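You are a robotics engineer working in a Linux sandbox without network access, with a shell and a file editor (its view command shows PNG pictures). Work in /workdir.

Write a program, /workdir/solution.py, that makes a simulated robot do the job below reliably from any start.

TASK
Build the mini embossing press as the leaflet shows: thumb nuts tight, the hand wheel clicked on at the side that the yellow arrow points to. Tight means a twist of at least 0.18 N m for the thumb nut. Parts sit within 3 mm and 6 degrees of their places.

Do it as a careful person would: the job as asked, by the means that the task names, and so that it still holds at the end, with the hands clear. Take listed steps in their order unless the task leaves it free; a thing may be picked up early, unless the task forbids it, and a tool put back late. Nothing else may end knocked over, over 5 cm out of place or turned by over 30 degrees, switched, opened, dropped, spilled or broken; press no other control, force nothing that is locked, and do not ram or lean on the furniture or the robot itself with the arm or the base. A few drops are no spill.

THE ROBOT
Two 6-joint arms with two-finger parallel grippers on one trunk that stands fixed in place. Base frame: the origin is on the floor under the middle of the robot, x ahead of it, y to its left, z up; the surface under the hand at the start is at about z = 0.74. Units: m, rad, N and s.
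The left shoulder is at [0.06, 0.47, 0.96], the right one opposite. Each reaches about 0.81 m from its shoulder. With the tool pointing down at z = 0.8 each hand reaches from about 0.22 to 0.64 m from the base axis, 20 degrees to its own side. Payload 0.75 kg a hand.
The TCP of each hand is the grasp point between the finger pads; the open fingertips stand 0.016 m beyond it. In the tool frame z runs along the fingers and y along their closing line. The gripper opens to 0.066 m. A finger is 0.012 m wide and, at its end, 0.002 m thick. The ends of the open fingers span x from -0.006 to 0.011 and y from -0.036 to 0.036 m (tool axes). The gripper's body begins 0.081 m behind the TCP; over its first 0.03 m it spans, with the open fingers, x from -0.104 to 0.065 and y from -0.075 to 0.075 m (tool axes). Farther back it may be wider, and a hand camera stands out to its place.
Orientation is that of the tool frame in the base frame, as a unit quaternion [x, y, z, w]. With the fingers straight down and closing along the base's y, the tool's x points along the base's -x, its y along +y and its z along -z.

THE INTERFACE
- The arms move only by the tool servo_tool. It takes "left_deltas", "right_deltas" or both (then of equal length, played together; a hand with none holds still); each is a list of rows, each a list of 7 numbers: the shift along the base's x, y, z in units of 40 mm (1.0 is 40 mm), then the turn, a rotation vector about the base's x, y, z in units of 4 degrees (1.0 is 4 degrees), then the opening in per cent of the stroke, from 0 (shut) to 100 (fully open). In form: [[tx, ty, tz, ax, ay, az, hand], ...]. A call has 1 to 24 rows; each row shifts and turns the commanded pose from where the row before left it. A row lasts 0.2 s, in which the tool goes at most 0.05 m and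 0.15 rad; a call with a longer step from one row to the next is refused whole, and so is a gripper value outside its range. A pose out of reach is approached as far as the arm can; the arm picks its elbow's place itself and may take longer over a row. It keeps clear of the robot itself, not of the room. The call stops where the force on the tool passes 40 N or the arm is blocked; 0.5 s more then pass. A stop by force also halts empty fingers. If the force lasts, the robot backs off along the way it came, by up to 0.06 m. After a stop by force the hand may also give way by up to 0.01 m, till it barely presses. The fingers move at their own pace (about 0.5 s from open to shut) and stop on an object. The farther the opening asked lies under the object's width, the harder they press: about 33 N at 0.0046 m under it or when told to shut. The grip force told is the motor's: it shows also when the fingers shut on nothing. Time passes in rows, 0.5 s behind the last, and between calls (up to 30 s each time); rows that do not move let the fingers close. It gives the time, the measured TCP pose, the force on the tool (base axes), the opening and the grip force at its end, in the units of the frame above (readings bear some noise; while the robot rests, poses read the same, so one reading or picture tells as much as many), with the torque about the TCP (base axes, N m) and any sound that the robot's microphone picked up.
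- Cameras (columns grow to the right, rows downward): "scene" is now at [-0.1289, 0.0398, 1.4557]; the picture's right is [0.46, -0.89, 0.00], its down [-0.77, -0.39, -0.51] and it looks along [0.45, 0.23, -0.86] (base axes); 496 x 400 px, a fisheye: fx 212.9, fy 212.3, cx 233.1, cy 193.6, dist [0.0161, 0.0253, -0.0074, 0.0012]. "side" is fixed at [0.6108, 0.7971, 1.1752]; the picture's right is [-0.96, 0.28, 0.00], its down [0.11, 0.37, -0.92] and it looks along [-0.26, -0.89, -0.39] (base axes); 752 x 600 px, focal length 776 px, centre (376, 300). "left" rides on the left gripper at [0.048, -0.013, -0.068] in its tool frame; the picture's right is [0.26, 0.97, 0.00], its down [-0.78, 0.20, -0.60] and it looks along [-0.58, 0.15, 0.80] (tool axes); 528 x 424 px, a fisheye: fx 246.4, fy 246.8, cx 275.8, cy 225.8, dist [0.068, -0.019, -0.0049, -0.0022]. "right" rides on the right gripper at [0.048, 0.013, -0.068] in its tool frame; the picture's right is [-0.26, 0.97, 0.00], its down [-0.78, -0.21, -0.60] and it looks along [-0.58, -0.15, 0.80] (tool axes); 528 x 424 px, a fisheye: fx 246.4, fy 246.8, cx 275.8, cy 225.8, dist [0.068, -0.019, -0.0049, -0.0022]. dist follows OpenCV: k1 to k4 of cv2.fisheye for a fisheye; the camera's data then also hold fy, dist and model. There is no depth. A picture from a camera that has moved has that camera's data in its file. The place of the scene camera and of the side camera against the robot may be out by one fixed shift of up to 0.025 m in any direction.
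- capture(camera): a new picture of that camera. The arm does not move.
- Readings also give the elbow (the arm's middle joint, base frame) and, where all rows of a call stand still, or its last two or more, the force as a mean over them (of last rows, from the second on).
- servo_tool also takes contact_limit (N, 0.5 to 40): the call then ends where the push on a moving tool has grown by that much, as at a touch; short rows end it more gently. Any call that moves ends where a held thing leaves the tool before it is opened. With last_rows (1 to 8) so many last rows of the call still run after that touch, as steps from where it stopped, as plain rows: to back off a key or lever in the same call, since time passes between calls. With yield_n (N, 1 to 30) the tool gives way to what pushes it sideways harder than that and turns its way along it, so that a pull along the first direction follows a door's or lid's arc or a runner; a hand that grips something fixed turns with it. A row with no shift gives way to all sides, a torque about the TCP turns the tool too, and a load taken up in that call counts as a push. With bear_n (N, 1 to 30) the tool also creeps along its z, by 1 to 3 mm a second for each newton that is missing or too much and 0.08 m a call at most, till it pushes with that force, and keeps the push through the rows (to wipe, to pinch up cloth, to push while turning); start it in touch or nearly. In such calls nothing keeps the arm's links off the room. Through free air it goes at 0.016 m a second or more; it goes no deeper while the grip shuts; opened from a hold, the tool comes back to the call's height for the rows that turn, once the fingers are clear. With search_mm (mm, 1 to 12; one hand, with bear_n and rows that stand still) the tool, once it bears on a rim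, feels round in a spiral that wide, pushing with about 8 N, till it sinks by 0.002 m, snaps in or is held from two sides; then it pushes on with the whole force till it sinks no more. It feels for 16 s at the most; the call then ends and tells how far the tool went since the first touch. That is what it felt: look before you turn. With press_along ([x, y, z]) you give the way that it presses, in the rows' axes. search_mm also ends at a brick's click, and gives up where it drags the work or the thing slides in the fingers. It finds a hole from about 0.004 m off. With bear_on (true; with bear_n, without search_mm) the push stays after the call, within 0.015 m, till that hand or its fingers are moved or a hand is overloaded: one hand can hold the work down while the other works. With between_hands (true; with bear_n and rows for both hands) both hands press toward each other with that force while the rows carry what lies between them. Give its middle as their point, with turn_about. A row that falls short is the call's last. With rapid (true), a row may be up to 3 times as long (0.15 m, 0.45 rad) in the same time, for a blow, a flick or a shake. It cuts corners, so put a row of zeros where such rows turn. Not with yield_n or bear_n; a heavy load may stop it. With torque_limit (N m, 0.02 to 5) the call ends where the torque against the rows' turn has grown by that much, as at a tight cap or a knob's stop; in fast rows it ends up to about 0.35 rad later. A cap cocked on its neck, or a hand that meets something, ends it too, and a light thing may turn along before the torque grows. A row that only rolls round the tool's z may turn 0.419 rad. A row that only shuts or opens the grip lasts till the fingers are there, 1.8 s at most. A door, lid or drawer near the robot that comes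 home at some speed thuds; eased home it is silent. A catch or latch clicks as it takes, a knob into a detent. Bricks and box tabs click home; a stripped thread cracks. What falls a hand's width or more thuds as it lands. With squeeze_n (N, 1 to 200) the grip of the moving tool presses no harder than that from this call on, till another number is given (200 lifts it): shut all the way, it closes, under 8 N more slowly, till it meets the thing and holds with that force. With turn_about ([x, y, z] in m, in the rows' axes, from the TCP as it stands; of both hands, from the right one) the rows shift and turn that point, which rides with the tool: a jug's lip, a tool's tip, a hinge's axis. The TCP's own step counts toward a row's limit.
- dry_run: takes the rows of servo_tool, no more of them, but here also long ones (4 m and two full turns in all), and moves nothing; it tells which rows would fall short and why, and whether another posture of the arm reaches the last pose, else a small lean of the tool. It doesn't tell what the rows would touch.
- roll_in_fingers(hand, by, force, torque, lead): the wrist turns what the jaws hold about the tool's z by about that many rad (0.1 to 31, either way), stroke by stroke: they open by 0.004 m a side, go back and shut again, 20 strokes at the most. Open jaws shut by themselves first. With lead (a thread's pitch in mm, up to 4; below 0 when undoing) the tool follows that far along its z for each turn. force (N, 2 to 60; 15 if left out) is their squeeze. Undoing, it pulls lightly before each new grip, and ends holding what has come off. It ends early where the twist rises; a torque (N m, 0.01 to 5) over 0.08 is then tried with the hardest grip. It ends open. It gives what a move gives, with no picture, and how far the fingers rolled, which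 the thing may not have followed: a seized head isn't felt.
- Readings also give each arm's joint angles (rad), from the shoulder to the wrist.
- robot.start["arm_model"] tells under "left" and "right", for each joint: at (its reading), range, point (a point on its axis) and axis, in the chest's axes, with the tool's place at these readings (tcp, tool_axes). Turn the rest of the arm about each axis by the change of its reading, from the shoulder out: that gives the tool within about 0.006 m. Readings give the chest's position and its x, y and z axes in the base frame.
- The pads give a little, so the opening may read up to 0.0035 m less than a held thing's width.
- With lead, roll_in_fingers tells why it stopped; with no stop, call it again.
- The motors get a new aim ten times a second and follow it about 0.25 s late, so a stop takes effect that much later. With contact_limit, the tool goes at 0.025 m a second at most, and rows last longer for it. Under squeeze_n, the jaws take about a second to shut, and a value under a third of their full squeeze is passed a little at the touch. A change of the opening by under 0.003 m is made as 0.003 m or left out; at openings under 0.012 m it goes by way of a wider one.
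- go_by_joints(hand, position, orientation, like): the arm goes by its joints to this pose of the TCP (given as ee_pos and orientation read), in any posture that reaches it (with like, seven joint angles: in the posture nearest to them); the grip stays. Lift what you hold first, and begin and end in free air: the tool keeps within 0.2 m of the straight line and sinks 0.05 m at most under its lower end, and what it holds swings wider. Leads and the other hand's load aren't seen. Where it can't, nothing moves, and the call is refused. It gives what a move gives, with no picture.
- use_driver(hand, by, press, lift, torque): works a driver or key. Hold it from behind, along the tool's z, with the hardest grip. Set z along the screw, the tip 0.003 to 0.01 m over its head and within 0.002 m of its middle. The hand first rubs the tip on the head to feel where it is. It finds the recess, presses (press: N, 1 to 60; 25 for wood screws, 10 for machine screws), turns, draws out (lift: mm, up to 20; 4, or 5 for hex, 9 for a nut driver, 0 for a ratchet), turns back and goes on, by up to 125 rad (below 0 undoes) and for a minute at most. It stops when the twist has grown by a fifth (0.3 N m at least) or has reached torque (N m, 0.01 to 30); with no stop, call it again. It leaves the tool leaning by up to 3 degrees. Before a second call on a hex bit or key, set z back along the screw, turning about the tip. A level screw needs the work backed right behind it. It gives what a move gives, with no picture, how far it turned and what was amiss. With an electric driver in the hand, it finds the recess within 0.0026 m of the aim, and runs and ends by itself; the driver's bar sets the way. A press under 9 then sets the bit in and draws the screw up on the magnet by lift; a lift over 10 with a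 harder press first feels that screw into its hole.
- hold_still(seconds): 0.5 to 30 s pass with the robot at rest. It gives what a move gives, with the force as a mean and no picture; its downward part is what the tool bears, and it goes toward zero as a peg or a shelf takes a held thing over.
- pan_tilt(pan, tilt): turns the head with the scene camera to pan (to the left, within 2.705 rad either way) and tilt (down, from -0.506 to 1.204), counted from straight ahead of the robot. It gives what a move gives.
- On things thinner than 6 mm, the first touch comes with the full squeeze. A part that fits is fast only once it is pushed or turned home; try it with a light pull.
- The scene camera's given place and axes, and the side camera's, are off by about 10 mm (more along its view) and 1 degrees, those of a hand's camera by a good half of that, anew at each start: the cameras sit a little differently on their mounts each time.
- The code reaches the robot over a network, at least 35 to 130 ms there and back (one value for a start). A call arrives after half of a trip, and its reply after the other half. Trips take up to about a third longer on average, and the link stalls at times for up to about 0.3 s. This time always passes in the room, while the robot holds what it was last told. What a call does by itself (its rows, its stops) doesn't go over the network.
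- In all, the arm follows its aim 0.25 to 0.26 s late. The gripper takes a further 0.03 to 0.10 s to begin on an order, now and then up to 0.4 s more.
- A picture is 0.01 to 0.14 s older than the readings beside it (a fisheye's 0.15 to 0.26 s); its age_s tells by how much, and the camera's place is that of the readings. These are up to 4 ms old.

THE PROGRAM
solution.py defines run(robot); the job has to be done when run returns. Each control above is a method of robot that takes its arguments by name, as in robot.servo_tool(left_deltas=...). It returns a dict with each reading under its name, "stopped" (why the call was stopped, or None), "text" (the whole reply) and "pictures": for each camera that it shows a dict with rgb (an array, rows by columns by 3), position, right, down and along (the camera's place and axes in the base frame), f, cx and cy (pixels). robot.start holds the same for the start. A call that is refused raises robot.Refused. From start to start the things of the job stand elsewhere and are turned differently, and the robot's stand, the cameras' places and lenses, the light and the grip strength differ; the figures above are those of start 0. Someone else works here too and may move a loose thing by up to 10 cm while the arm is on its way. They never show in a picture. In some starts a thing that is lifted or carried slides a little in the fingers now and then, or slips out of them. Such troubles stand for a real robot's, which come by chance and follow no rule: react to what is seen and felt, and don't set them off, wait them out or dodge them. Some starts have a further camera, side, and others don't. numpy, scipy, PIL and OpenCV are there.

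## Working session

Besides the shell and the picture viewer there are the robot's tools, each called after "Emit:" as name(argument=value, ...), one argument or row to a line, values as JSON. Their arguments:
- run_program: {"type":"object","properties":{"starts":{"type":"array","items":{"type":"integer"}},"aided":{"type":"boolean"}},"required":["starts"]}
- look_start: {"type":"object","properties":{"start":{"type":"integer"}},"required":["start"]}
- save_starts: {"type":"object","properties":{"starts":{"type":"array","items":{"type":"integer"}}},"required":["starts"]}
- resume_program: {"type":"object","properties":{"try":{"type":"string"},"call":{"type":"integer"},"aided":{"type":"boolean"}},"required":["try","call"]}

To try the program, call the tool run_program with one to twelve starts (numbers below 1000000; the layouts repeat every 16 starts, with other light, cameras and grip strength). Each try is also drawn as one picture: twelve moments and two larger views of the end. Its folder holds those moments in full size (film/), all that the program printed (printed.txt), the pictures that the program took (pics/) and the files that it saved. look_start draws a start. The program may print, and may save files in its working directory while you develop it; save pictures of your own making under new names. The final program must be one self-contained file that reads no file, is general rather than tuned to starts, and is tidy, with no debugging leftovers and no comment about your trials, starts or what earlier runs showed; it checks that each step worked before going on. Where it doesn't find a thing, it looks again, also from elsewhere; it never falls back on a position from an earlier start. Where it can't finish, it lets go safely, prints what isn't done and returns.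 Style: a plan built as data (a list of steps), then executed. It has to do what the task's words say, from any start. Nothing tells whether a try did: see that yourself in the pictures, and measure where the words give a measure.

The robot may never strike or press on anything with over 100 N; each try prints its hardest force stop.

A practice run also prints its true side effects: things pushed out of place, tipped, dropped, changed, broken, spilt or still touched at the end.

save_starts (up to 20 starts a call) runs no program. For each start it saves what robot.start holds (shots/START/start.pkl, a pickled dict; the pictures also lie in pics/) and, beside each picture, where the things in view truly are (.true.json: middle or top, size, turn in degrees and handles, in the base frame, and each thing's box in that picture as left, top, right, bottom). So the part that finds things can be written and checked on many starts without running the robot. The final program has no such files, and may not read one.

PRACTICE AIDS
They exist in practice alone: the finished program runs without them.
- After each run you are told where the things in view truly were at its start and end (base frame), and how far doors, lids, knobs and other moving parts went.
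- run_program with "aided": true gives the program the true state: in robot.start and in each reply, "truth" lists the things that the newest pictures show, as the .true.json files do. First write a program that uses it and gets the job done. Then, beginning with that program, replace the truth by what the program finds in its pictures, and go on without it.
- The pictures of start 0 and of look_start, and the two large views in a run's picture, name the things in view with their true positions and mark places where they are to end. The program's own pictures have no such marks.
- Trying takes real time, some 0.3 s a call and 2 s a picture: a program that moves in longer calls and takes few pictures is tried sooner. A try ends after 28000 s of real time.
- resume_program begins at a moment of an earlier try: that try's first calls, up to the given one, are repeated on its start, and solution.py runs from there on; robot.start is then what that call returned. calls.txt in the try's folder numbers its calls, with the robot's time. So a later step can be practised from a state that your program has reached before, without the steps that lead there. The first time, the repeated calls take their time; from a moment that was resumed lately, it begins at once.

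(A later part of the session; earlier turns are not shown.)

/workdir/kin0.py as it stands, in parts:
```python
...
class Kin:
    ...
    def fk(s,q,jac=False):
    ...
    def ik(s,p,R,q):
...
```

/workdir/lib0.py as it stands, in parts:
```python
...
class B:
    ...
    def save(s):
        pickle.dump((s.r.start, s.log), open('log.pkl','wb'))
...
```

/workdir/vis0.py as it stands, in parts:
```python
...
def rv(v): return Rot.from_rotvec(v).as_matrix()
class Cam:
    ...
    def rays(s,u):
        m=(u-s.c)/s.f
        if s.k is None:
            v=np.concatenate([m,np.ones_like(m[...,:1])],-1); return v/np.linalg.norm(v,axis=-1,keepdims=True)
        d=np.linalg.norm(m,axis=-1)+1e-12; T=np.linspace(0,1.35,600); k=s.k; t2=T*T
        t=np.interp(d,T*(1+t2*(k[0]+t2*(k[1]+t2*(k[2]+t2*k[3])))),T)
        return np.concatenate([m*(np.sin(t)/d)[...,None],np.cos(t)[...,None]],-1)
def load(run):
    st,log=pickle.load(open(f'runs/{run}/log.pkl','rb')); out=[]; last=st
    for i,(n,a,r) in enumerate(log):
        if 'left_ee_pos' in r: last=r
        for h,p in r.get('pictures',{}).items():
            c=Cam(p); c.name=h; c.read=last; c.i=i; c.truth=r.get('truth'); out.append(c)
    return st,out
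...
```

View /workdir/v/a.png

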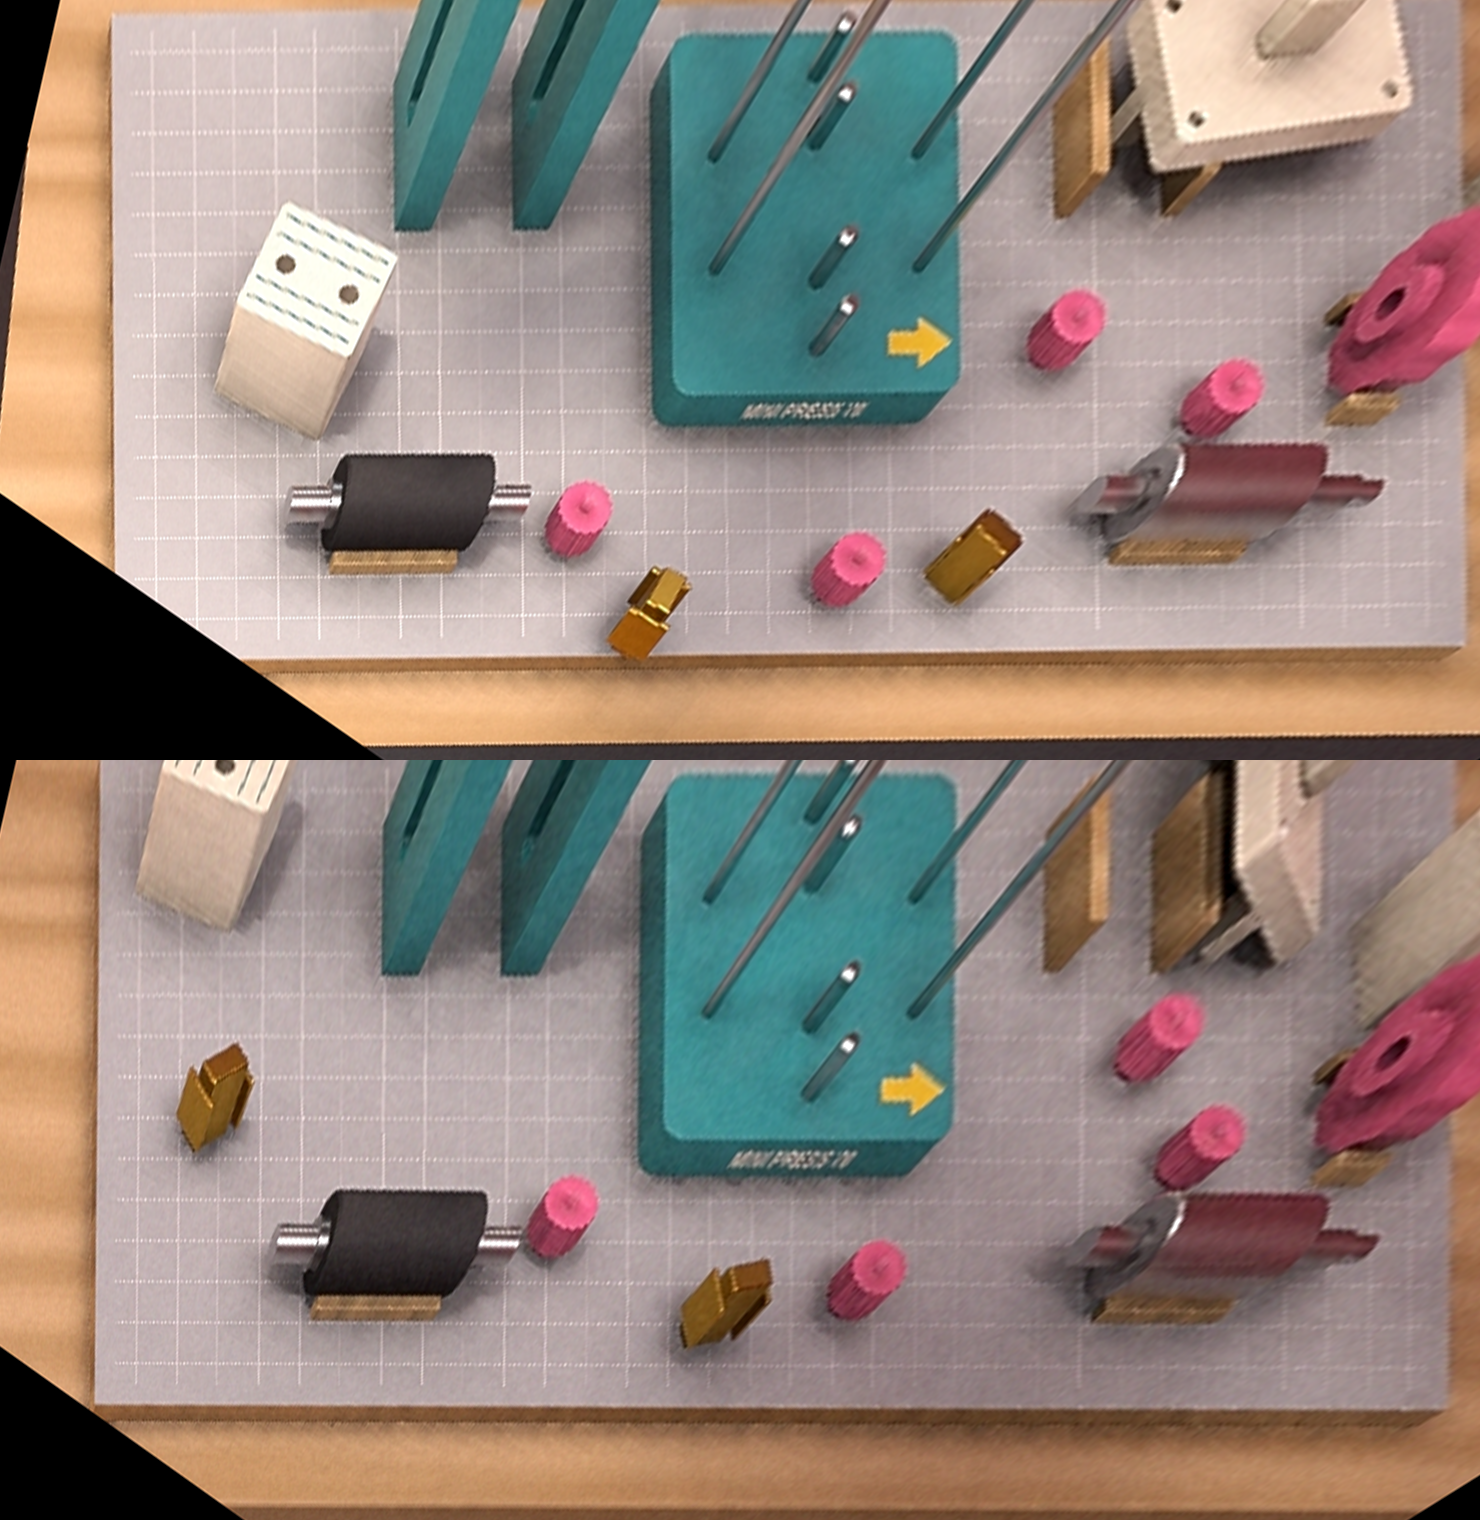

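```bash
cd /workdir; cat > grid0.py <<'EOF'
from vis0 import *
import time
def ridges(c):
    g=np.log(c.rgb.astype(np.float32).mean(2)+8)
    g=cv2.GaussianBlur(g,(0,0),1.1)
    xx=cv2.Sobel(g,-1,2,0,ksize=3)/4; yy=cv2.Sobel(g,-1,0,2,ksize=3)/4; xy=cv2.Sobel(g,-1,1,1,ksize=3)/4
    a=(xx-yy)/2; d=np.hypot(a,xy); lam=-((xx+yy)/2-d)
    gx=cv2.Sobel(g,-1,1,0,ksize=3)/8; gy=cv2.Sobel(g,-1,0,1,ksize=3)/8
    s=cv2.GaussianBlur(c.rgb.astype(np.float32),(0,0),1.5)+4
    grey=(np.abs(np.log(s[...,0]/s[...,2])-0.08)<0.2)&(np.abs(np.log(s[...,1]/s[...,2]))<0.15)&(s.mean(2)>60)
    grey=cv2.erode(grey.astype(np.uint8),np.ones((5,5)))>0
    w=np.clip(lam,0,0.02)*grey
    A=cv2.GaussianBlur(a*w,(0,0),2.5); Bq=cv2.GaussianBlur(xy*w,(0,0),2.5); Dn=cv2.GaussianBlur(d*w,(0,0),2.5)+1e-12
    coh=np.hypot(A,Bq)/Dn; ang=0.5*np.arctan2(Bq,A)
    ok=grey&(lam>0.003)&(np.hypot(gx,gy)<0.7*lam)&(coh>0.75)
    v,u=np.nonzero(ok)
    return np.stack([u,v],1).astype(float),np.stack([np.cos(ang[ok]),np.sin(ang[ok])],1),np.clip(lam[ok],0,0.012)
def gridpose(c,origin,verbose=False):
    U,T,w=ridges(c); a=c.rays(U); b=c.rays(U+T*0.5); m=np.cross(a,b); m/=np.linalg.norm(m,axis=1)[:,None]
    R=c.R.copy(); d=a@R.T; X=c.p+d*((0.749-c.p[2])/np.minimum(d[:,2],-1e-3))[:,None]
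    k=(np.abs(X[:,:2]-origin)<[0.17,0.34]).all(1)&(d[:,2]<-0.3); a,m,w,U=a[k],m[k],w[k],U[k]
    if len(a)<80: return None
    for s in (0.15,0.12,0.08,0.06,0.04,0.04,0.03,0.03):
        M=m@R.T; ax=np.abs(M[:,:2]).argmin(1); e=M[np.arange(len(M)),ax]; J=np.cross(M,np.eye(3)[ax])
        W=w/w.mean()/(1+(e/s)**2)**2
        R=rv(-np.linalg.solve((J*W[:,None]).T@J+1.0*np.eye(3),(J*W[:,None]).T@e))@R
    good=np.abs(e)<0.08; a,w,ax,U=a[good],w[good],ax[good],U[good]; i=np.arange(len(a)); ac=1-ax
    d=a@R.T; t=(d[:,:2]/-d[:,2:])[i,ac]; H=(c.p[2]-0.749)+np.arange(-0.03,0.03,0.0005)
    S=np.stack([(w[ac==j]*np.exp(2j*np.pi*H[:,None]*t[ac==j]/0.02)).sum(1) for j in (0,1)],1)
    b=np.abs(S).sum(1).argmax(); p=c.p.copy(); p[2]=0.749+H[b]; o=origin+[0,0.01]
    for j in (0,1):
        x=o[j]-np.angle(S[b,j])/2/np.pi*0.02; p[j]+=(x-p[j]+0.01)%0.02-0.01
    for s in (0.004,0.003,0.002,0.001,0.001,0.0007,0.0007):
        d=a@R.T; L=(0.749-p[2])/d[:,2]; X=p+d*L[:,None]
        e=(X[i,ac]-o[ac]+0.01)%0.02-0.01; g=np.eye(3)[ac]; g[:,2]=-d[i,ac]/d[:,2]
        sc=0.12/(L*np.linalg.norm(g,axis=1)); J=np.hstack([g,np.cross(X-p,g)])*sc[:,None]; e=e*sc
        W=w/w.mean()/(1+(e/s)**2)**2
        x=-np.linalg.solve((J*W[:,None]).T@J+1e-4*np.eye(6),(J*W[:,None]).T@e); p=p+x[:3]; R=rv(x[3:])@R
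    inl=np.abs(e)<0.0007
    return p,R,inl.mean(),min((inl&(ac==0)).sum(),(inl&(ac==1)).sum()),e[inl].std()
if __name__=='__main__':
    np.set_printoptions(precision=1,suppress=True,linewidth=200)
    st,cams=load('006_start10')
    for c in cams:
        t=time.time(); r=gridpose(c,np.array([0.4,0.03]))
        if r is None: print(c.i,None); continue
        print(c.i,c.name,(r[0]-c.p)*1000,np.degrees(Rot.from_matrix(r[1]@c.R.T).as_rotvec()),'%.2f %d %.2f'%(r[2],r[3],r[4]*1000),np.array(c.read[c.name+'_joint angles'])[[0,1,3,4,5,6]],'%.2f'%(time.time()-t))
EOF
python3 grid0.py
```

```text
6 left [-5.2  5.  -2.3] [ 4.8 -0.3 -3.2] 0.94 314 0.18 [ 0.6  0.6  1.4  0.   0.9 -0. ] 0.04
10 left [-7.5 11.1 -5.7] [ 4.7 -0.4 -3.3] 0.98 664 0.19 [ 0.6  0.6  1.4 -0.   0.9  1.2] 0.03
14 left [8.3 6.9 2.7] [ 5.3 -0.3 -3.2] 0.83 542 0.18 [ 0.7  0.6  1.4  0.   0.9 -1.2] 0.03
18 left [-2.8  5.  -1.7] [ 3.   2.3 -5. ] 0.75 80 0.29 [ 0.6  0.4  1.9  0.   0.2 -0. ] 0.02
24 left [-6.   5.6 -1.4] [ 3.9  0.5 -4.9] 0.82 1308 0.22 [ 0.6  0.3  2.2  0.   0.5 -0. ] 0.04
28 left [10.5 11.4 -3.9] [ 3.7  0.3 -5. ] 0.94 1518 0.21 [ 0.5  0.2  2.2 -0.   0.4  1.2] 0.04
32 left [-11.6   7.4   2.3] [ 4.2  0.5 -4.9] 0.95 1753 0.22 [ 0.6  0.2  2.2  0.   0.5 -1.2] 0.04
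36 left [-0.4 -6.6 -5.1] [ 0.7 -2.4 -5.9] 0.94 974 0.21 [ 0.6  0.2  2.5  3.1  0.2 -3.1] 0.03
42 left [ 2.2 -3.2 -4.8] [ 2.3 -3.2 -4.5] 0.98 426 0.19 [ 0.5  0.1  2.1  3.1 -0.4 -3.1] 0.03
46 left [ 3.  -0.2 -3.7] [ 3.8 -3.3 -4.1] 0.94 384 0.20 [ 0.3  0.6  1.5  3.1 -0.8 -1.9] 0.02
50 left [-8.7 -7.1 -3.6] [ 4.3 -7.1 -3.7] 0.88 296 0.32 [ 0.3  0.6  1.5  3.1 -0.8 -3.1] 0.03
54 left [ 8.  10.8  4.1] [-8.1  1.5 -8.9] 0.82 38 0.21 [ 0.3  0.5  1.9  3.1 -0.1 -3.1] 0.02
60 left [ 2.4 -2.9 -3.6] [ 2.4 -3.6 -3.7] 0.94 410 0.20 [ 0.6  0.5  1.6  3.1 -0.8 -3.1] 0.03
64 left [ 0.2  4.  -3.9] [ 2.4 -3.9 -3.9] 0.97 579 0.19 [ 0.5  0.5  1.6  3.1 -0.8 -1.9] 0.03
68 left [-6.6  6.1 -5.9] [-0.4 -6.8 -4. ] 0.80 471 0.29 [ 0.6  0.5  1.6  3.1 -0.8 -3.1] 0.03
72 left [-0.  -6.7 -8.1] [ 2.1 -3.9 -4.7] 0.82 105 0.17 [ 0.6  0.3  2.   3.1 -0.1 -3.1] 0.02
78 left [ -3.6 -12.4  -5.3] [ 6.3 -6.  -2.4] 0.78 101 0.24 [ 0.6  0.8  1.2  3.1 -0.9 -3.1] 0.02
82 left [-1.9 -2.1  1.1] [12.8 -4.3 -1.5] 0.58 122 0.39 [ 0.5  0.8  1.2  3.1 -0.9 -1.9] 0.02
86 left [ 2.  -1.6 -4.1] [ 1.7 -3.6 -3.8] 0.86 136 0.20 [ 0.6  0.8  1.2  3.1 -0.9 -3.1] 0.02
90 left [ 1.7 -7.3 -5.4] [ 1.9 -2.4 -4.9] 0.95 84 0.16 [ 0.5  0.6  1.7  3.1 -0.2 -3.1] 0.02
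96 left [ 2.1 -0.9 -5.2] [ 1.2 -3.7 -4.7] 0.96 907 0.18 [ 0.7  0.2  2.   3.1 -0.4 -3.1] 0.03
100 left [-3.   8.5 -2. ] [ 0.5 -3.3 -5.2] 0.84 1118 0.19 [ 0.8  0.1  2.3  3.1 -0.5 -1.9] 0.03
104 left [ 4.2  1.  -3.3] [ 0.6 -3.1 -5.2] 0.83 1110 0.21 [ 0.8  0.1  2.3  3.1 -0.4 -3.1] 0.03
108 left [ 0.2 -4.1 -5.1] [ 0.1 -2.3 -5.9] 0.74 581 0.20 [ 0.8  0.1  2.6  3.1  0.3 -3.1] 0.03
114 left [  4.6 -12.3  -3.7] [ 1.3 -4.1 -2.8] 0.81 4 0.19 [ 0.9  0.6  1.2  3.1 -1.  -3.1] 0.02
118 left [-0.6  6.6 -4.6] [ 1.3 -4.5 -2.5] 0.80 263 0.19 [ 0.9  0.7  1.1  3.1 -1.1 -1.9] 0.03
122 left [  4.8 -21.1  -3.6] [ 1.4 -4.  -2.6] 0.96 57 0.18 [ 0.9  0.7  1.1  3.1 -1.1 -3.1] 0.02
126 left [  1.6 -22.6  -3.7] [ 1.4 -3.6 -3.5] 0.92 69 0.24 [ 0.9  0.5  1.6  3.1 -0.4 -3.1] 0.02
134 right [ 7.1  0.3 -4.2] [ 0.3  1.  -1. ] 0.83 626 0.24 [ 0.4  0.4  1.9  0.   0.6 -0. ] 0.03
138 right [  3.1 -15.1  -5.1] [-0.2  1.8 -1. ] 0.79 620 0.22 [ 0.4  0.4  1.9  0.   0.6 -1.2] 0.03
142 right [ 8.4 -6.3 -4.7] [-0.1  1.8 -0.8] 0.76 507 0.23 [0.3 0.4 1.9 0.  0.6 1.2] 0.03
146 right [10.8 -0.1 -3.1] [-0.3  1.1 -1.4] 0.87 338 0.21 [ 0.4  0.3  2.2 -0.4 -0.1  0.3] 0.03
152 right [ 8.9  1.7 -2.2] [-0.6  1.6 -0.8] 0.67 638 0.31 [ 0.9  0.3  2.1 -0.   0.5 -0. ] 0.04
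156 right [ 2.8  3.7 -2.6] [-1.2  2.2 -0.8] 0.63 488 0.33 [ 0.9  0.3  2.1  0.   0.5 -1.2] 0.04
160 right [10.9 -3.8 -4.7] [-0.9  1.2 -1. ] 0.70 831 0.25 [ 0.9  0.3  2.1 -0.   0.5  1.2] 0.04
164 right [-5.4  9.   2.4] [ 1.8 -0.7 -0.9] 0.72 441 0.21 [ 0.9  0.2  2.4 -3.   0.2  3. ] 0.03
170 right [-28.4 -30.1  -9.7] [ 0.9 -9.5 -1. ] 0.84 96 0.34 [ 0.6  0.7  1.1 -3.1 -1.   3.1] 0.02
174 right [ -0.9  -8.8 -39.6] [ 0.3  9.  -1.7] 0.64 158 0.35 [ 0.7  0.8  1.1 -3.1 -1.   1.9] 0.03
178 right [-17.4 -12.8  -4.9] [ 1.8 -6.3 -0.9] 0.89 137 0.35 [ 0.6  0.8  1.1 -3.1 -1.   3.1] 0.03
182 right [ -8.4  26.1 -43.5] [  5.5 -20.9   2. ] 0.95 22 0.25 [ 0.6  0.6  1.6 -3.1 -0.3  3.1] 0.03
188 right [12.2 10.8 -2.3] [ 1.9 -0.3 -1. ] 0.93 1079 0.19 [ 1.1  0.7  1.5 -3.1 -0.7  3.1] 0.04
192 right [ 4.8 10.4 -1.1] [ 1.   0.1 -1.2] 0.80 947 0.30 [ 1.2  0.7  1.5 -3.1 -0.7  1.9] 0.03
196 right [-8.1 10.8 -2.6] [ 1.9 -0.3 -1. ] 0.95 1045 0.18 [ 1.1  0.7  1.5 -3.1 -0.7  3.1] 0.03
200 right [-8.4 11.5  2.8] [ 1.9 -0.3 -1. ] 0.98 818 0.17 [ 1.2  0.5  1.9 -3.  -0.   3. ] 0.03
206 right [12.3 10.3 -2.6] [ 2.  -0.5 -1. ] 0.93 653 0.19 [ 1.1  0.5  1.8 -3.1 -0.6  3.1] 0.03
210 right [ 8.7 10.  -0.2] [ 1.1  1.5 -0.8] 0.77 547 0.32 [ 1.1  0.5  1.8 -3.1 -0.6  1.9] 0.03
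214 right [12.6 10.5 -3. ] [ 1.9 -0.3 -1. ] 0.92 708 0.19 [ 1.1  0.5  1.8 -3.1 -0.6  3.1] 0.03
218 right [-7.3 10.6  2.9] [ 2.  -0.2 -0.8] 0.95 484 0.18 [ 1.1  0.4  2.1 -3.   0.1  3. ] 0.03
224 right [-5.3  9.  -2.9] [ 1.9 -0.8 -1. ] 0.97 946 0.18 [ 0.9  0.6  1.6 -3.1 -0.7  3.1] 0.04
228 right [ 7.   9.3 -3.4] [ 1.6 -0.7 -1. ] 0.91 655 0.18 [ 0.9  0.6  1.6 -3.1 -0.7  1.9] 0.03
232 right [-5.5  8.5 -3.1] [ 1.8 -0.8 -1. ] 0.97 994 0.19 [ 0.9  0.6  1.6 -3.1 -0.7  3.1] 0.04
236 right [-6.1  9.9  2.5] [ 1.8 -0.7 -1. ] 0.96 535 0.18 [ 0.9  0.5  2.  -3.   0.   3. ] 0.03
242 right [-5.   8.5 -3.1] [ 1.7 -1.  -1. ] 0.91 1039 0.23 [ 0.8  0.4  1.9 -3.1 -0.5  3.1] 0.04
246 right [  7.4 -10.2  -3.6] [ 1.5 -0.9 -1. ] 0.86 754 0.22 [ 0.8  0.4  1.9 -3.1 -0.5  1.9] 0.03
250 right [-5.2  9.1 -3.1] [ 1.5 -0.8 -1.1] 0.79 814 0.24 [ 0.8  0.4  2.  -3.1 -0.5  3.1] 0.04
254 right [-4.5  8.5  2.2] [ 1.7 -0.8 -0.9] 0.91 734 0.21 [ 0.8  0.3  2.3 -3.1  0.2  3. ] 0.03
260 right [-3.7  6.5 -3.5] [ 1.5 -1.3 -1.1] 0.79 703 0.21 [ 0.6  0.2  2.1 -3.1 -0.6  3.1] 0.03
264 right [-10.8 -10.7  -3.8] [ 1.4 -1.1 -1. ] 0.94 1204 0.20 [ 0.7  0.2  2.1 -3.1 -0.6  1.9] 0.04
268 right [-6.5  5.4 -5.1] [ 1.9 -2.4 -1. ] 0.73 692 0.24 [ 0.6  0.2  2.1 -3.1 -0.5  3.1] 0.04
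272 right [-4.   7.4  2.2] [ 1.5 -1.3 -1. ] 0.80 489 0.20 [ 0.6  0.1  2.4 -3.   0.1  3. ] 0.03
278 right [-4.7  6.3  0.4] [ 1.9 -1.1 -0.9] 0.92 218 0.19 [ 0.7  0.1  2.  -3.1 -0.5  3.1] 0.03
282 right [  2.7  -5.  -27.8] [ 0.5  6.  -0.8] 0.59 106 0.29 [ 0.9  0.9  0.7 -3.1 -1.3  1.9] 0.03
286 right [-6.4  8.2 -3.3] [ 2.  -0.7 -0.9] 0.85 244 0.20 [ 0.9  0.9  0.7 -3.1 -1.3  3. ] 0.03
290 right [-3.8  9.5  1.3] [ 2.  -0.4 -0.5] 0.82 119 0.19 [ 0.9  0.6  1.3 -3.1 -0.5  3.1] 0.03
```

```bash
cd /workdir; cat > cal0.py <<'EOF'
from grid0 import *
from kin0 import Kin
from scipy.optimize import least_squares
import sys
np.set_printoptions(precision=2,suppress=True,linewidth=200)
def lg(R): return Rot.from_matrix(R).as_rotvec()
def grav(k,q):
    p,R,J,P,A=k.fk(q,True)
    ms=[(0.8,(P[1]+P[2])/2,2),(0.75,(P[2]+P[4])/2,3),(0.2,P[4],4),(0.65,p-R[:,2]*0.115-R[:,0]*0.012,6)]
    return np.array([sum(m*9.81*np.cross(c-P[j],[0,0,-1])@A[j] for m,c,n in ms if j<n) for j in range(6)])
def run(name,origin):
  st,cams=load(name)
  for h in ('left','right'):
    k=Kin(st,h); cs=[c for c in cams if c.name==h]
    for c in cs:
        c.tp=np.array(c.read[h+'_ee_pos']); c.tR=Rot.from_quat(c.read[h+'_orientation']).as_matrix()
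    MR=Rot.from_matrix([c.tR.T@c.R0 for c in cs]).mean().as_matrix(); Mp=np.mean([c.tR.T@(c.p0-c.tp) for c in cs],0)
    print(h,'mount',Mp*1000,np.round(MR,4).tolist())
    for c in cs:
        c.tR=c.R0@MR.T; c.q=k.ik(c.tp,c.tR,np.array(c.read[h+'_joint angles'])[k.idx]); c.g=grav(k,c.q)
    def model(x,c):
        p,R=k.fk(c.q+x[:6]+x[12:18]*c.g+x[18:24]*np.tanh(c.g/0.03)); return p+R@(Mp+x[6:9]),R@rv(x[9:12])@MR
    x=np.zeros(24); sig=np.r_[[.05]*6,[.004]*3,[.01]*3,[.01]*6,[.01]*6]
    for it in range(5):
        for c in cs:
            c.p,c.R=model(x,c); c.m=gridpose(c,origin)
        ok=[c for c in cs if c.m and c.m[3]>100 and c.m[4]<0.00025 and c.m[2]>.7]
        def res(x,wp):
            o=[x/sig*0.3]
            for c in ok:
                p,R=model(x,c); d=c.m[0]-p; d[:2]=(d[:2]+0.01)%0.02-0.01; o+=[d/0.001*wp,lg(c.m[1]@R.T)/0.004]
            return np.concatenate(o)
        x=least_squares(res,x,args=([0.0,0.1,1,1,1][it],),loss='cauchy',f_scale=2).x
    print('off',np.degrees(x[:6]),'mount',x[6:9]*1000,np.degrees(x[9:12]),'flex deg/Nm',np.degrees(x[12:18]),'lash',np.degrees(x[18:24]))
    for c in cs:
        if c.m:
            p,R=model(x,c); print(c.i,c in ok,(c.m[0]-p)*1000,np.degrees(lg(c.m[1]@R.T)),c.m[3],c.g)
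        c.p,c.R=(c.m[0],c.m[1]) if c in ok else model(x,c); c.ok=c in ok
  pickle.dump([(c.i,c.p,c.R,c.ok) for c in cams],open(f'runs/{name}/poses.pkl','wb'))
if __name__=='__main__': run('006_start10',np.array([0.4,0.03]))
EOF
python3 cal0.py
```

```text
left mount [ 47.92 -12.24 -67.8 ] [[0.2569, -0.7754, -0.5768], [0.9664, 0.206, 0.1535], [-0.0002, -0.5969, 0.8023]]
off [ 1.09 -1.29  1.37 -4.64  2.2  -0.3 ] mount [-4.64 -0.55  5.77] [ 0.3  -0.07  0.04] flex deg/Nm [ 0.    0.01  0.13  0.12  0.26 -0.01] lash [-0.   -0.05  0.05  0.05 -0.09 -0.09]
6 True [-0.6  -0.63 -0.11] [-0.05  0.04  0.08] 313 [ 0.    7.81  3.53 -0.    0.21  0.  ]
10 True [-0.11  1.8   1.19] [-0.13  0.03  0.03] 665 [0.   7.57 3.43 0.07 0.16 0.02]
14 False [-1.22 12.86 19.49] [-2.11 -6.33  0.61] 382 [ 0.    7.59  3.43 -0.07  0.15 -0.02]
18 False [7.74 1.07 3.33] [-0.68  3.7  -0.32] 75 [ 0.    6.59  3.18 -0.    0.4   0.  ]
24 True [ 0.59 -0.85  1.36] [ 0.09 -0.05  0.07] 1308 [ 0.    5.26  2.59 -0.    0.21  0.  ]
28 True [1.24 1.84 2.73] [-0.05 -0.09  0.01] 1518 [0.   5.03 2.47 0.05 0.16 0.02]
32 True [-3.53  5.47  3.89] [ 0.15 -0.04  0.06] 1754 [ 0.    5.06  2.48 -0.05  0.16 -0.02]
36 True [ 1.55 -0.34 -6.62] [ 0.19  0.18 -0.03] 974 [ 0.    4.28  1.97 -0.   -0.4   0.  ]
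42 True [ 0.26 -2.18 -2.63] [-0.13 -0.12 -0.06] 426 [ 0.    5.    3.28  0.02 -0.34 -0.  ]
46 True [ 3.61 -2.15  0.17] [ 0.57 -0.35 -0.05] 384 [ 0.    7.58  3.28  0.09 -0.15  0.02]
50 False [-12.2   -6.95  -1.28] [ 1.17 -4.44  0.28] 296 [ 0.    7.62  3.32  0.03 -0.21 -0.  ]
54 False [-4.39  0.   -3.58] [-17.62   8.02  -6.2 ] 39 [ 0.    6.67  2.99  0.   -0.41 -0.  ]
60 True [-1.17 -2.65 -1.  ] [ 0.24 -0.02  0.07] 410 [ 0.    7.11  3.45  0.03 -0.22 -0.  ]
64 True [0.18 0.71 0.62] [-0.02 -0.16 -0.02] 579 [ 0.    7.01  3.36  0.09 -0.15  0.02]
68 False [-10.13   6.48  -3.21] [-2.64 -3.29 -0.17] 471 [ 0.    7.02  3.37  0.03 -0.21 -0.  ]
72 True [ 0.41 -1.7  -8.26] [ 0.12 -0.44  0.08] 105 [ 0.    6.02  3.1   0.   -0.41 -0.  ]
78 False [-10.78  -6.79  -5.11] [ 2.38 -3.91  0.78] 88 [ 0.    8.44  3.53  0.03 -0.23 -0.  ]
82 False [-9.8   7.17 -0.84] [ 5.89 -3.96  1.39] 108 [ 0.    8.39  3.47  0.1  -0.15  0.02]
86 True [-2.69  0.32 -2.5 ] [-0.65 -0.1  -0.18] 136 [ 0.    8.42  3.48  0.03 -0.21 -0.  ]
90 False [ 1.15 -0.73 -8.1 ] [-0.09  0.78 -0.14] 84 [ 0.    7.53  3.15  0.   -0.41 -0.  ]
96 True [ 0.07  0.46 -2.81] [-0.17 -0.25 -0.01] 908 [ 0.    5.52  3.04  0.01 -0.29 -0.  ]
100 True [-1.69  4.11  2.79] [0.02 0.11 0.01] 1118 [ 0.    4.49  2.5   0.06 -0.16  0.02]
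104 True [1.36 1.1  0.52] [0.16 0.04 0.  ] 1110 [ 0.    4.44  2.57  0.01 -0.22 -0.  ]
108 True [ 2.69  1.44 -6.3 ] [ 0.22  0.2  -0.01] 567 [ 0.    3.76  1.93 -0.   -0.4   0.  ]
114 False [  1.18 -18.43  -1.46] [0.01 0.42 0.07] 42 [ 0.    7.96  3.73  0.04 -0.23 -0.  ]
118 True [-4.16  5.   -0.66] [-0.09  0.18  0.1 ] 262 [ 0.    8.32  3.71  0.11 -0.16  0.02]
122 False [  0.15 -18.28  -1.03] [0.11 0.39 0.12] 57 [ 0.    8.35  3.74  0.04 -0.21 -0.  ]
126 False [  1.55 -17.52  -5.29] [0.2  0.48 0.42] 69 [ 0.    7.28  3.59  0.02 -0.41 -0.  ]
right mount [ 47.06  12.67 -68.02] [[-0.255, -0.7759, -0.577], [0.9669, -0.2048, -0.152], [-0.0002, -0.5966, 0.8025]]
off [-0.65  0.68 -1.08  0.43  1.62  0.14] mount [-5.97 -1.06  5.44] [-0.34 -0.08 -0.  ] flex deg/Nm [ 0.   -0.03  0.04 -0.05  0.31 -0.  ] lash [-0.    0.03 -0.04  0.08  0.17 -0.04]
134 True [-1.72  1.8  -1.05] [ 0.11 -0.46 -0.1 ] 626 [ 0.    6.34  3.03 -0.01  0.21  0.  ]
138 True [-0.2   1.8  -0.59] [0.03 0.13 0.01] 633 [ 0.    6.15  2.92 -0.06  0.15 -0.02]
142 True [0.97 2.43 0.17] [-0.2   0.72  0.24] 508 [0.   6.07 2.9  0.05 0.17 0.02]
146 True [-0.8   2.62 -1.41] [ 0.03 -0.06 -0.12] 340 [ 0.    5.24  2.52 -0.01  0.38  0.  ]
152 False [ 0.37 -2.16  0.66] [0.03 0.18 0.22] 637 [ 0.    5.48  2.79  0.    0.22 -0.  ]
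156 False [ 2.26 -1.19  1.68] [-0.15  0.83  0.11] 488 [ 0.    5.27  2.67 -0.06  0.16 -0.02]
160 False [ 0.34 -0.41  0.21] [-0.44  0.29  0.09] 836 [0.   5.29 2.69 0.05 0.16 0.02]
164 False [ 0.54 -2.85  0.71] [0.64 0.31 0.45] 400 [ 0.    4.43  2.22  0.   -0.41 -0.  ]
170 False [-43.86 -32.62  -6.99] [-1.22 -8.26 -0.37] 101 [ 0.    8.57  3.7  -0.04 -0.22  0.  ]
174 False [  7.51   7.96 -31.55] [-2.33  8.19 -0.48] 180 [ 0.    8.66  3.63 -0.1  -0.16 -0.02]
178 False [-12.53 -16.34  -1.92] [ 0.05 -5.1  -0.08] 137 [ 0.    8.66  3.63 -0.04 -0.21  0.  ]
182 False [  5.77 -23.81 -23.42] [-12.83 -20.55 -11.03] 51 [ 0.    7.67  3.42 -0.01 -0.41  0.  ]
188 True [ 0.87 -0.63  0.93] [-0.15  0.09 -0.04] 1069 [ 0.    7.83  3.29 -0.03 -0.22  0.  ]
192 False [ 1.03 -0.05  2.45] [-0.62  0.31 -0.13] 947 [ 0.    7.7   3.17 -0.08 -0.15 -0.02]
196 True [ 1.05 -0.96  0.92] [-0.17  0.04 -0.02] 1045 [ 0.    7.73  3.19 -0.02 -0.21  0.  ]
200 True [-0.61 -0.71  1.34] [-0.04  0.02 -0.01] 812 [ 0.    6.81  2.83 -0.   -0.4   0.  ]
206 True [ 0.76 -1.86  1.25] [-0.04  0.08  0.04] 649 [ 0.    6.75  3.04 -0.02 -0.23  0.  ]
210 False [ 4.7  -1.34  3.3 ] [-0.49  1.92  0.29] 542 [ 0.    6.73  2.87 -0.07 -0.16 -0.02]
214 True [ 0.94 -1.63  0.91] [-0.12  0.12  0.04] 708 [ 0.    6.69  2.87 -0.02 -0.21  0.  ]
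218 False [ 0.36 -3.29  1.96] [0.4  0.46 0.62] 447 [ 0.    5.8   2.45  0.   -0.41 -0.  ]
224 True [0.3  0.16 0.24] [-0.05 -0.04 -0.02] 947 [ 0.    7.5   3.18 -0.02 -0.22  0.  ]
228 True [ 0.62 -0.18  0.27] [ 0.05 -0.01  0.04] 655 [ 0.    7.42  3.08 -0.08 -0.15 -0.02]
232 True [ 0.64 -0.2   0.19] [-0.07 -0.02  0.  ] 982 [ 0.    7.44  3.1  -0.02 -0.21  0.  ]
236 True [-1.07  0.99  1.2 ] [-0.03  0.14 -0.02] 536 [ 0.   6.5  2.7  0.  -0.4  0. ]
242 True [ 0.54 -0.07  0.24] [-0.13 -0.07  0.01] 1038 [ 0.    6.16  2.85 -0.02 -0.22  0.  ]
246 True [ 0.44 -0.14 -0.05] [ 0.01 -0.12  0.07] 740 [ 0.    6.13  2.7  -0.07 -0.16 -0.02]
250 True [0.55 0.31 0.49] [-0.33  0.15 -0.02] 816 [ 0.    6.06  2.7  -0.01 -0.21  0.  ]
254 True [-0.07 -0.22  0.48] [0.03 0.07 0.11] 734 [ 0.    5.23  2.23  0.   -0.41 -0.  ]
260 True [-0.    0.67 -0.6 ] [-0.03 -0.09 -0.03] 701 [ 0.    5.41  2.95 -0.02 -0.22  0.  ]
264 True [ 0.32  0.37 -0.34] [ 0.11 -0.07  0.03] 1207 [ 0.    5.35  2.81 -0.07 -0.16 -0.02]
268 True [-2.15  0.01 -1.83] [ 0.29 -1.05 -0.01] 696 [ 0.    5.34  2.82 -0.02 -0.21  0.  ]
272 True [-0.63  1.48 -0.01] [-0.01 -0.04 -0.03] 489 [ 0.    4.37  2.42  0.   -0.41 -0.  ]
278 True [-0.01 -0.43 -1.03] [ 0.19 -0.14 -0.04] 216 [ 0.    5.12  3.51 -0.02 -0.36  0.  ]
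282 False [ -2.85   7.56 -24.8 ] [-1.11  6.52  0.12] 105 [ 0.    9.06  3.77 -0.11 -0.17 -0.02]
286 True [ 1.33  0.53 -0.92] [ 0.25  0.11 -0.  ] 244 [ 0.    9.11  3.82 -0.05 -0.22  0.  ]
290 True [ 1.8  21.72 -1.26] [0.14 0.23 0.3 ] 119 [ 0.    8.15  3.76 -0.02 -0.41  0.  ]
```

```bash
cd /workdir; python3 - <<'EOF'
from PIL import Image
import numpy as np
P='runs/007_start10/pics/'
def gam(im): return Image.fromarray((255*(np.asarray(im.convert('RGB'))/255.)**0.55).astype(np.uint8))
W=Image.new('RGB',(2100,1750))
for i,f in enumerate(['038_side','050_side','062_side']):
    W.paste(gam(Image.open(P+f+'.png')).crop((200,85,410,285)).resize((700,667),Image.BICUBIC),(i*700,0))
for i,f in enumerate(['006_left','019_left','026_left','008_right','021_right','029_right']):
    W.paste(gam(Image.open(P+f+'.png')).rotate(180).resize((686,540),Image.BICUBIC),((i%3)*700,670+(i//3)*540))
W.save('v/a.png')
EOF
```

```text
(no output)
```

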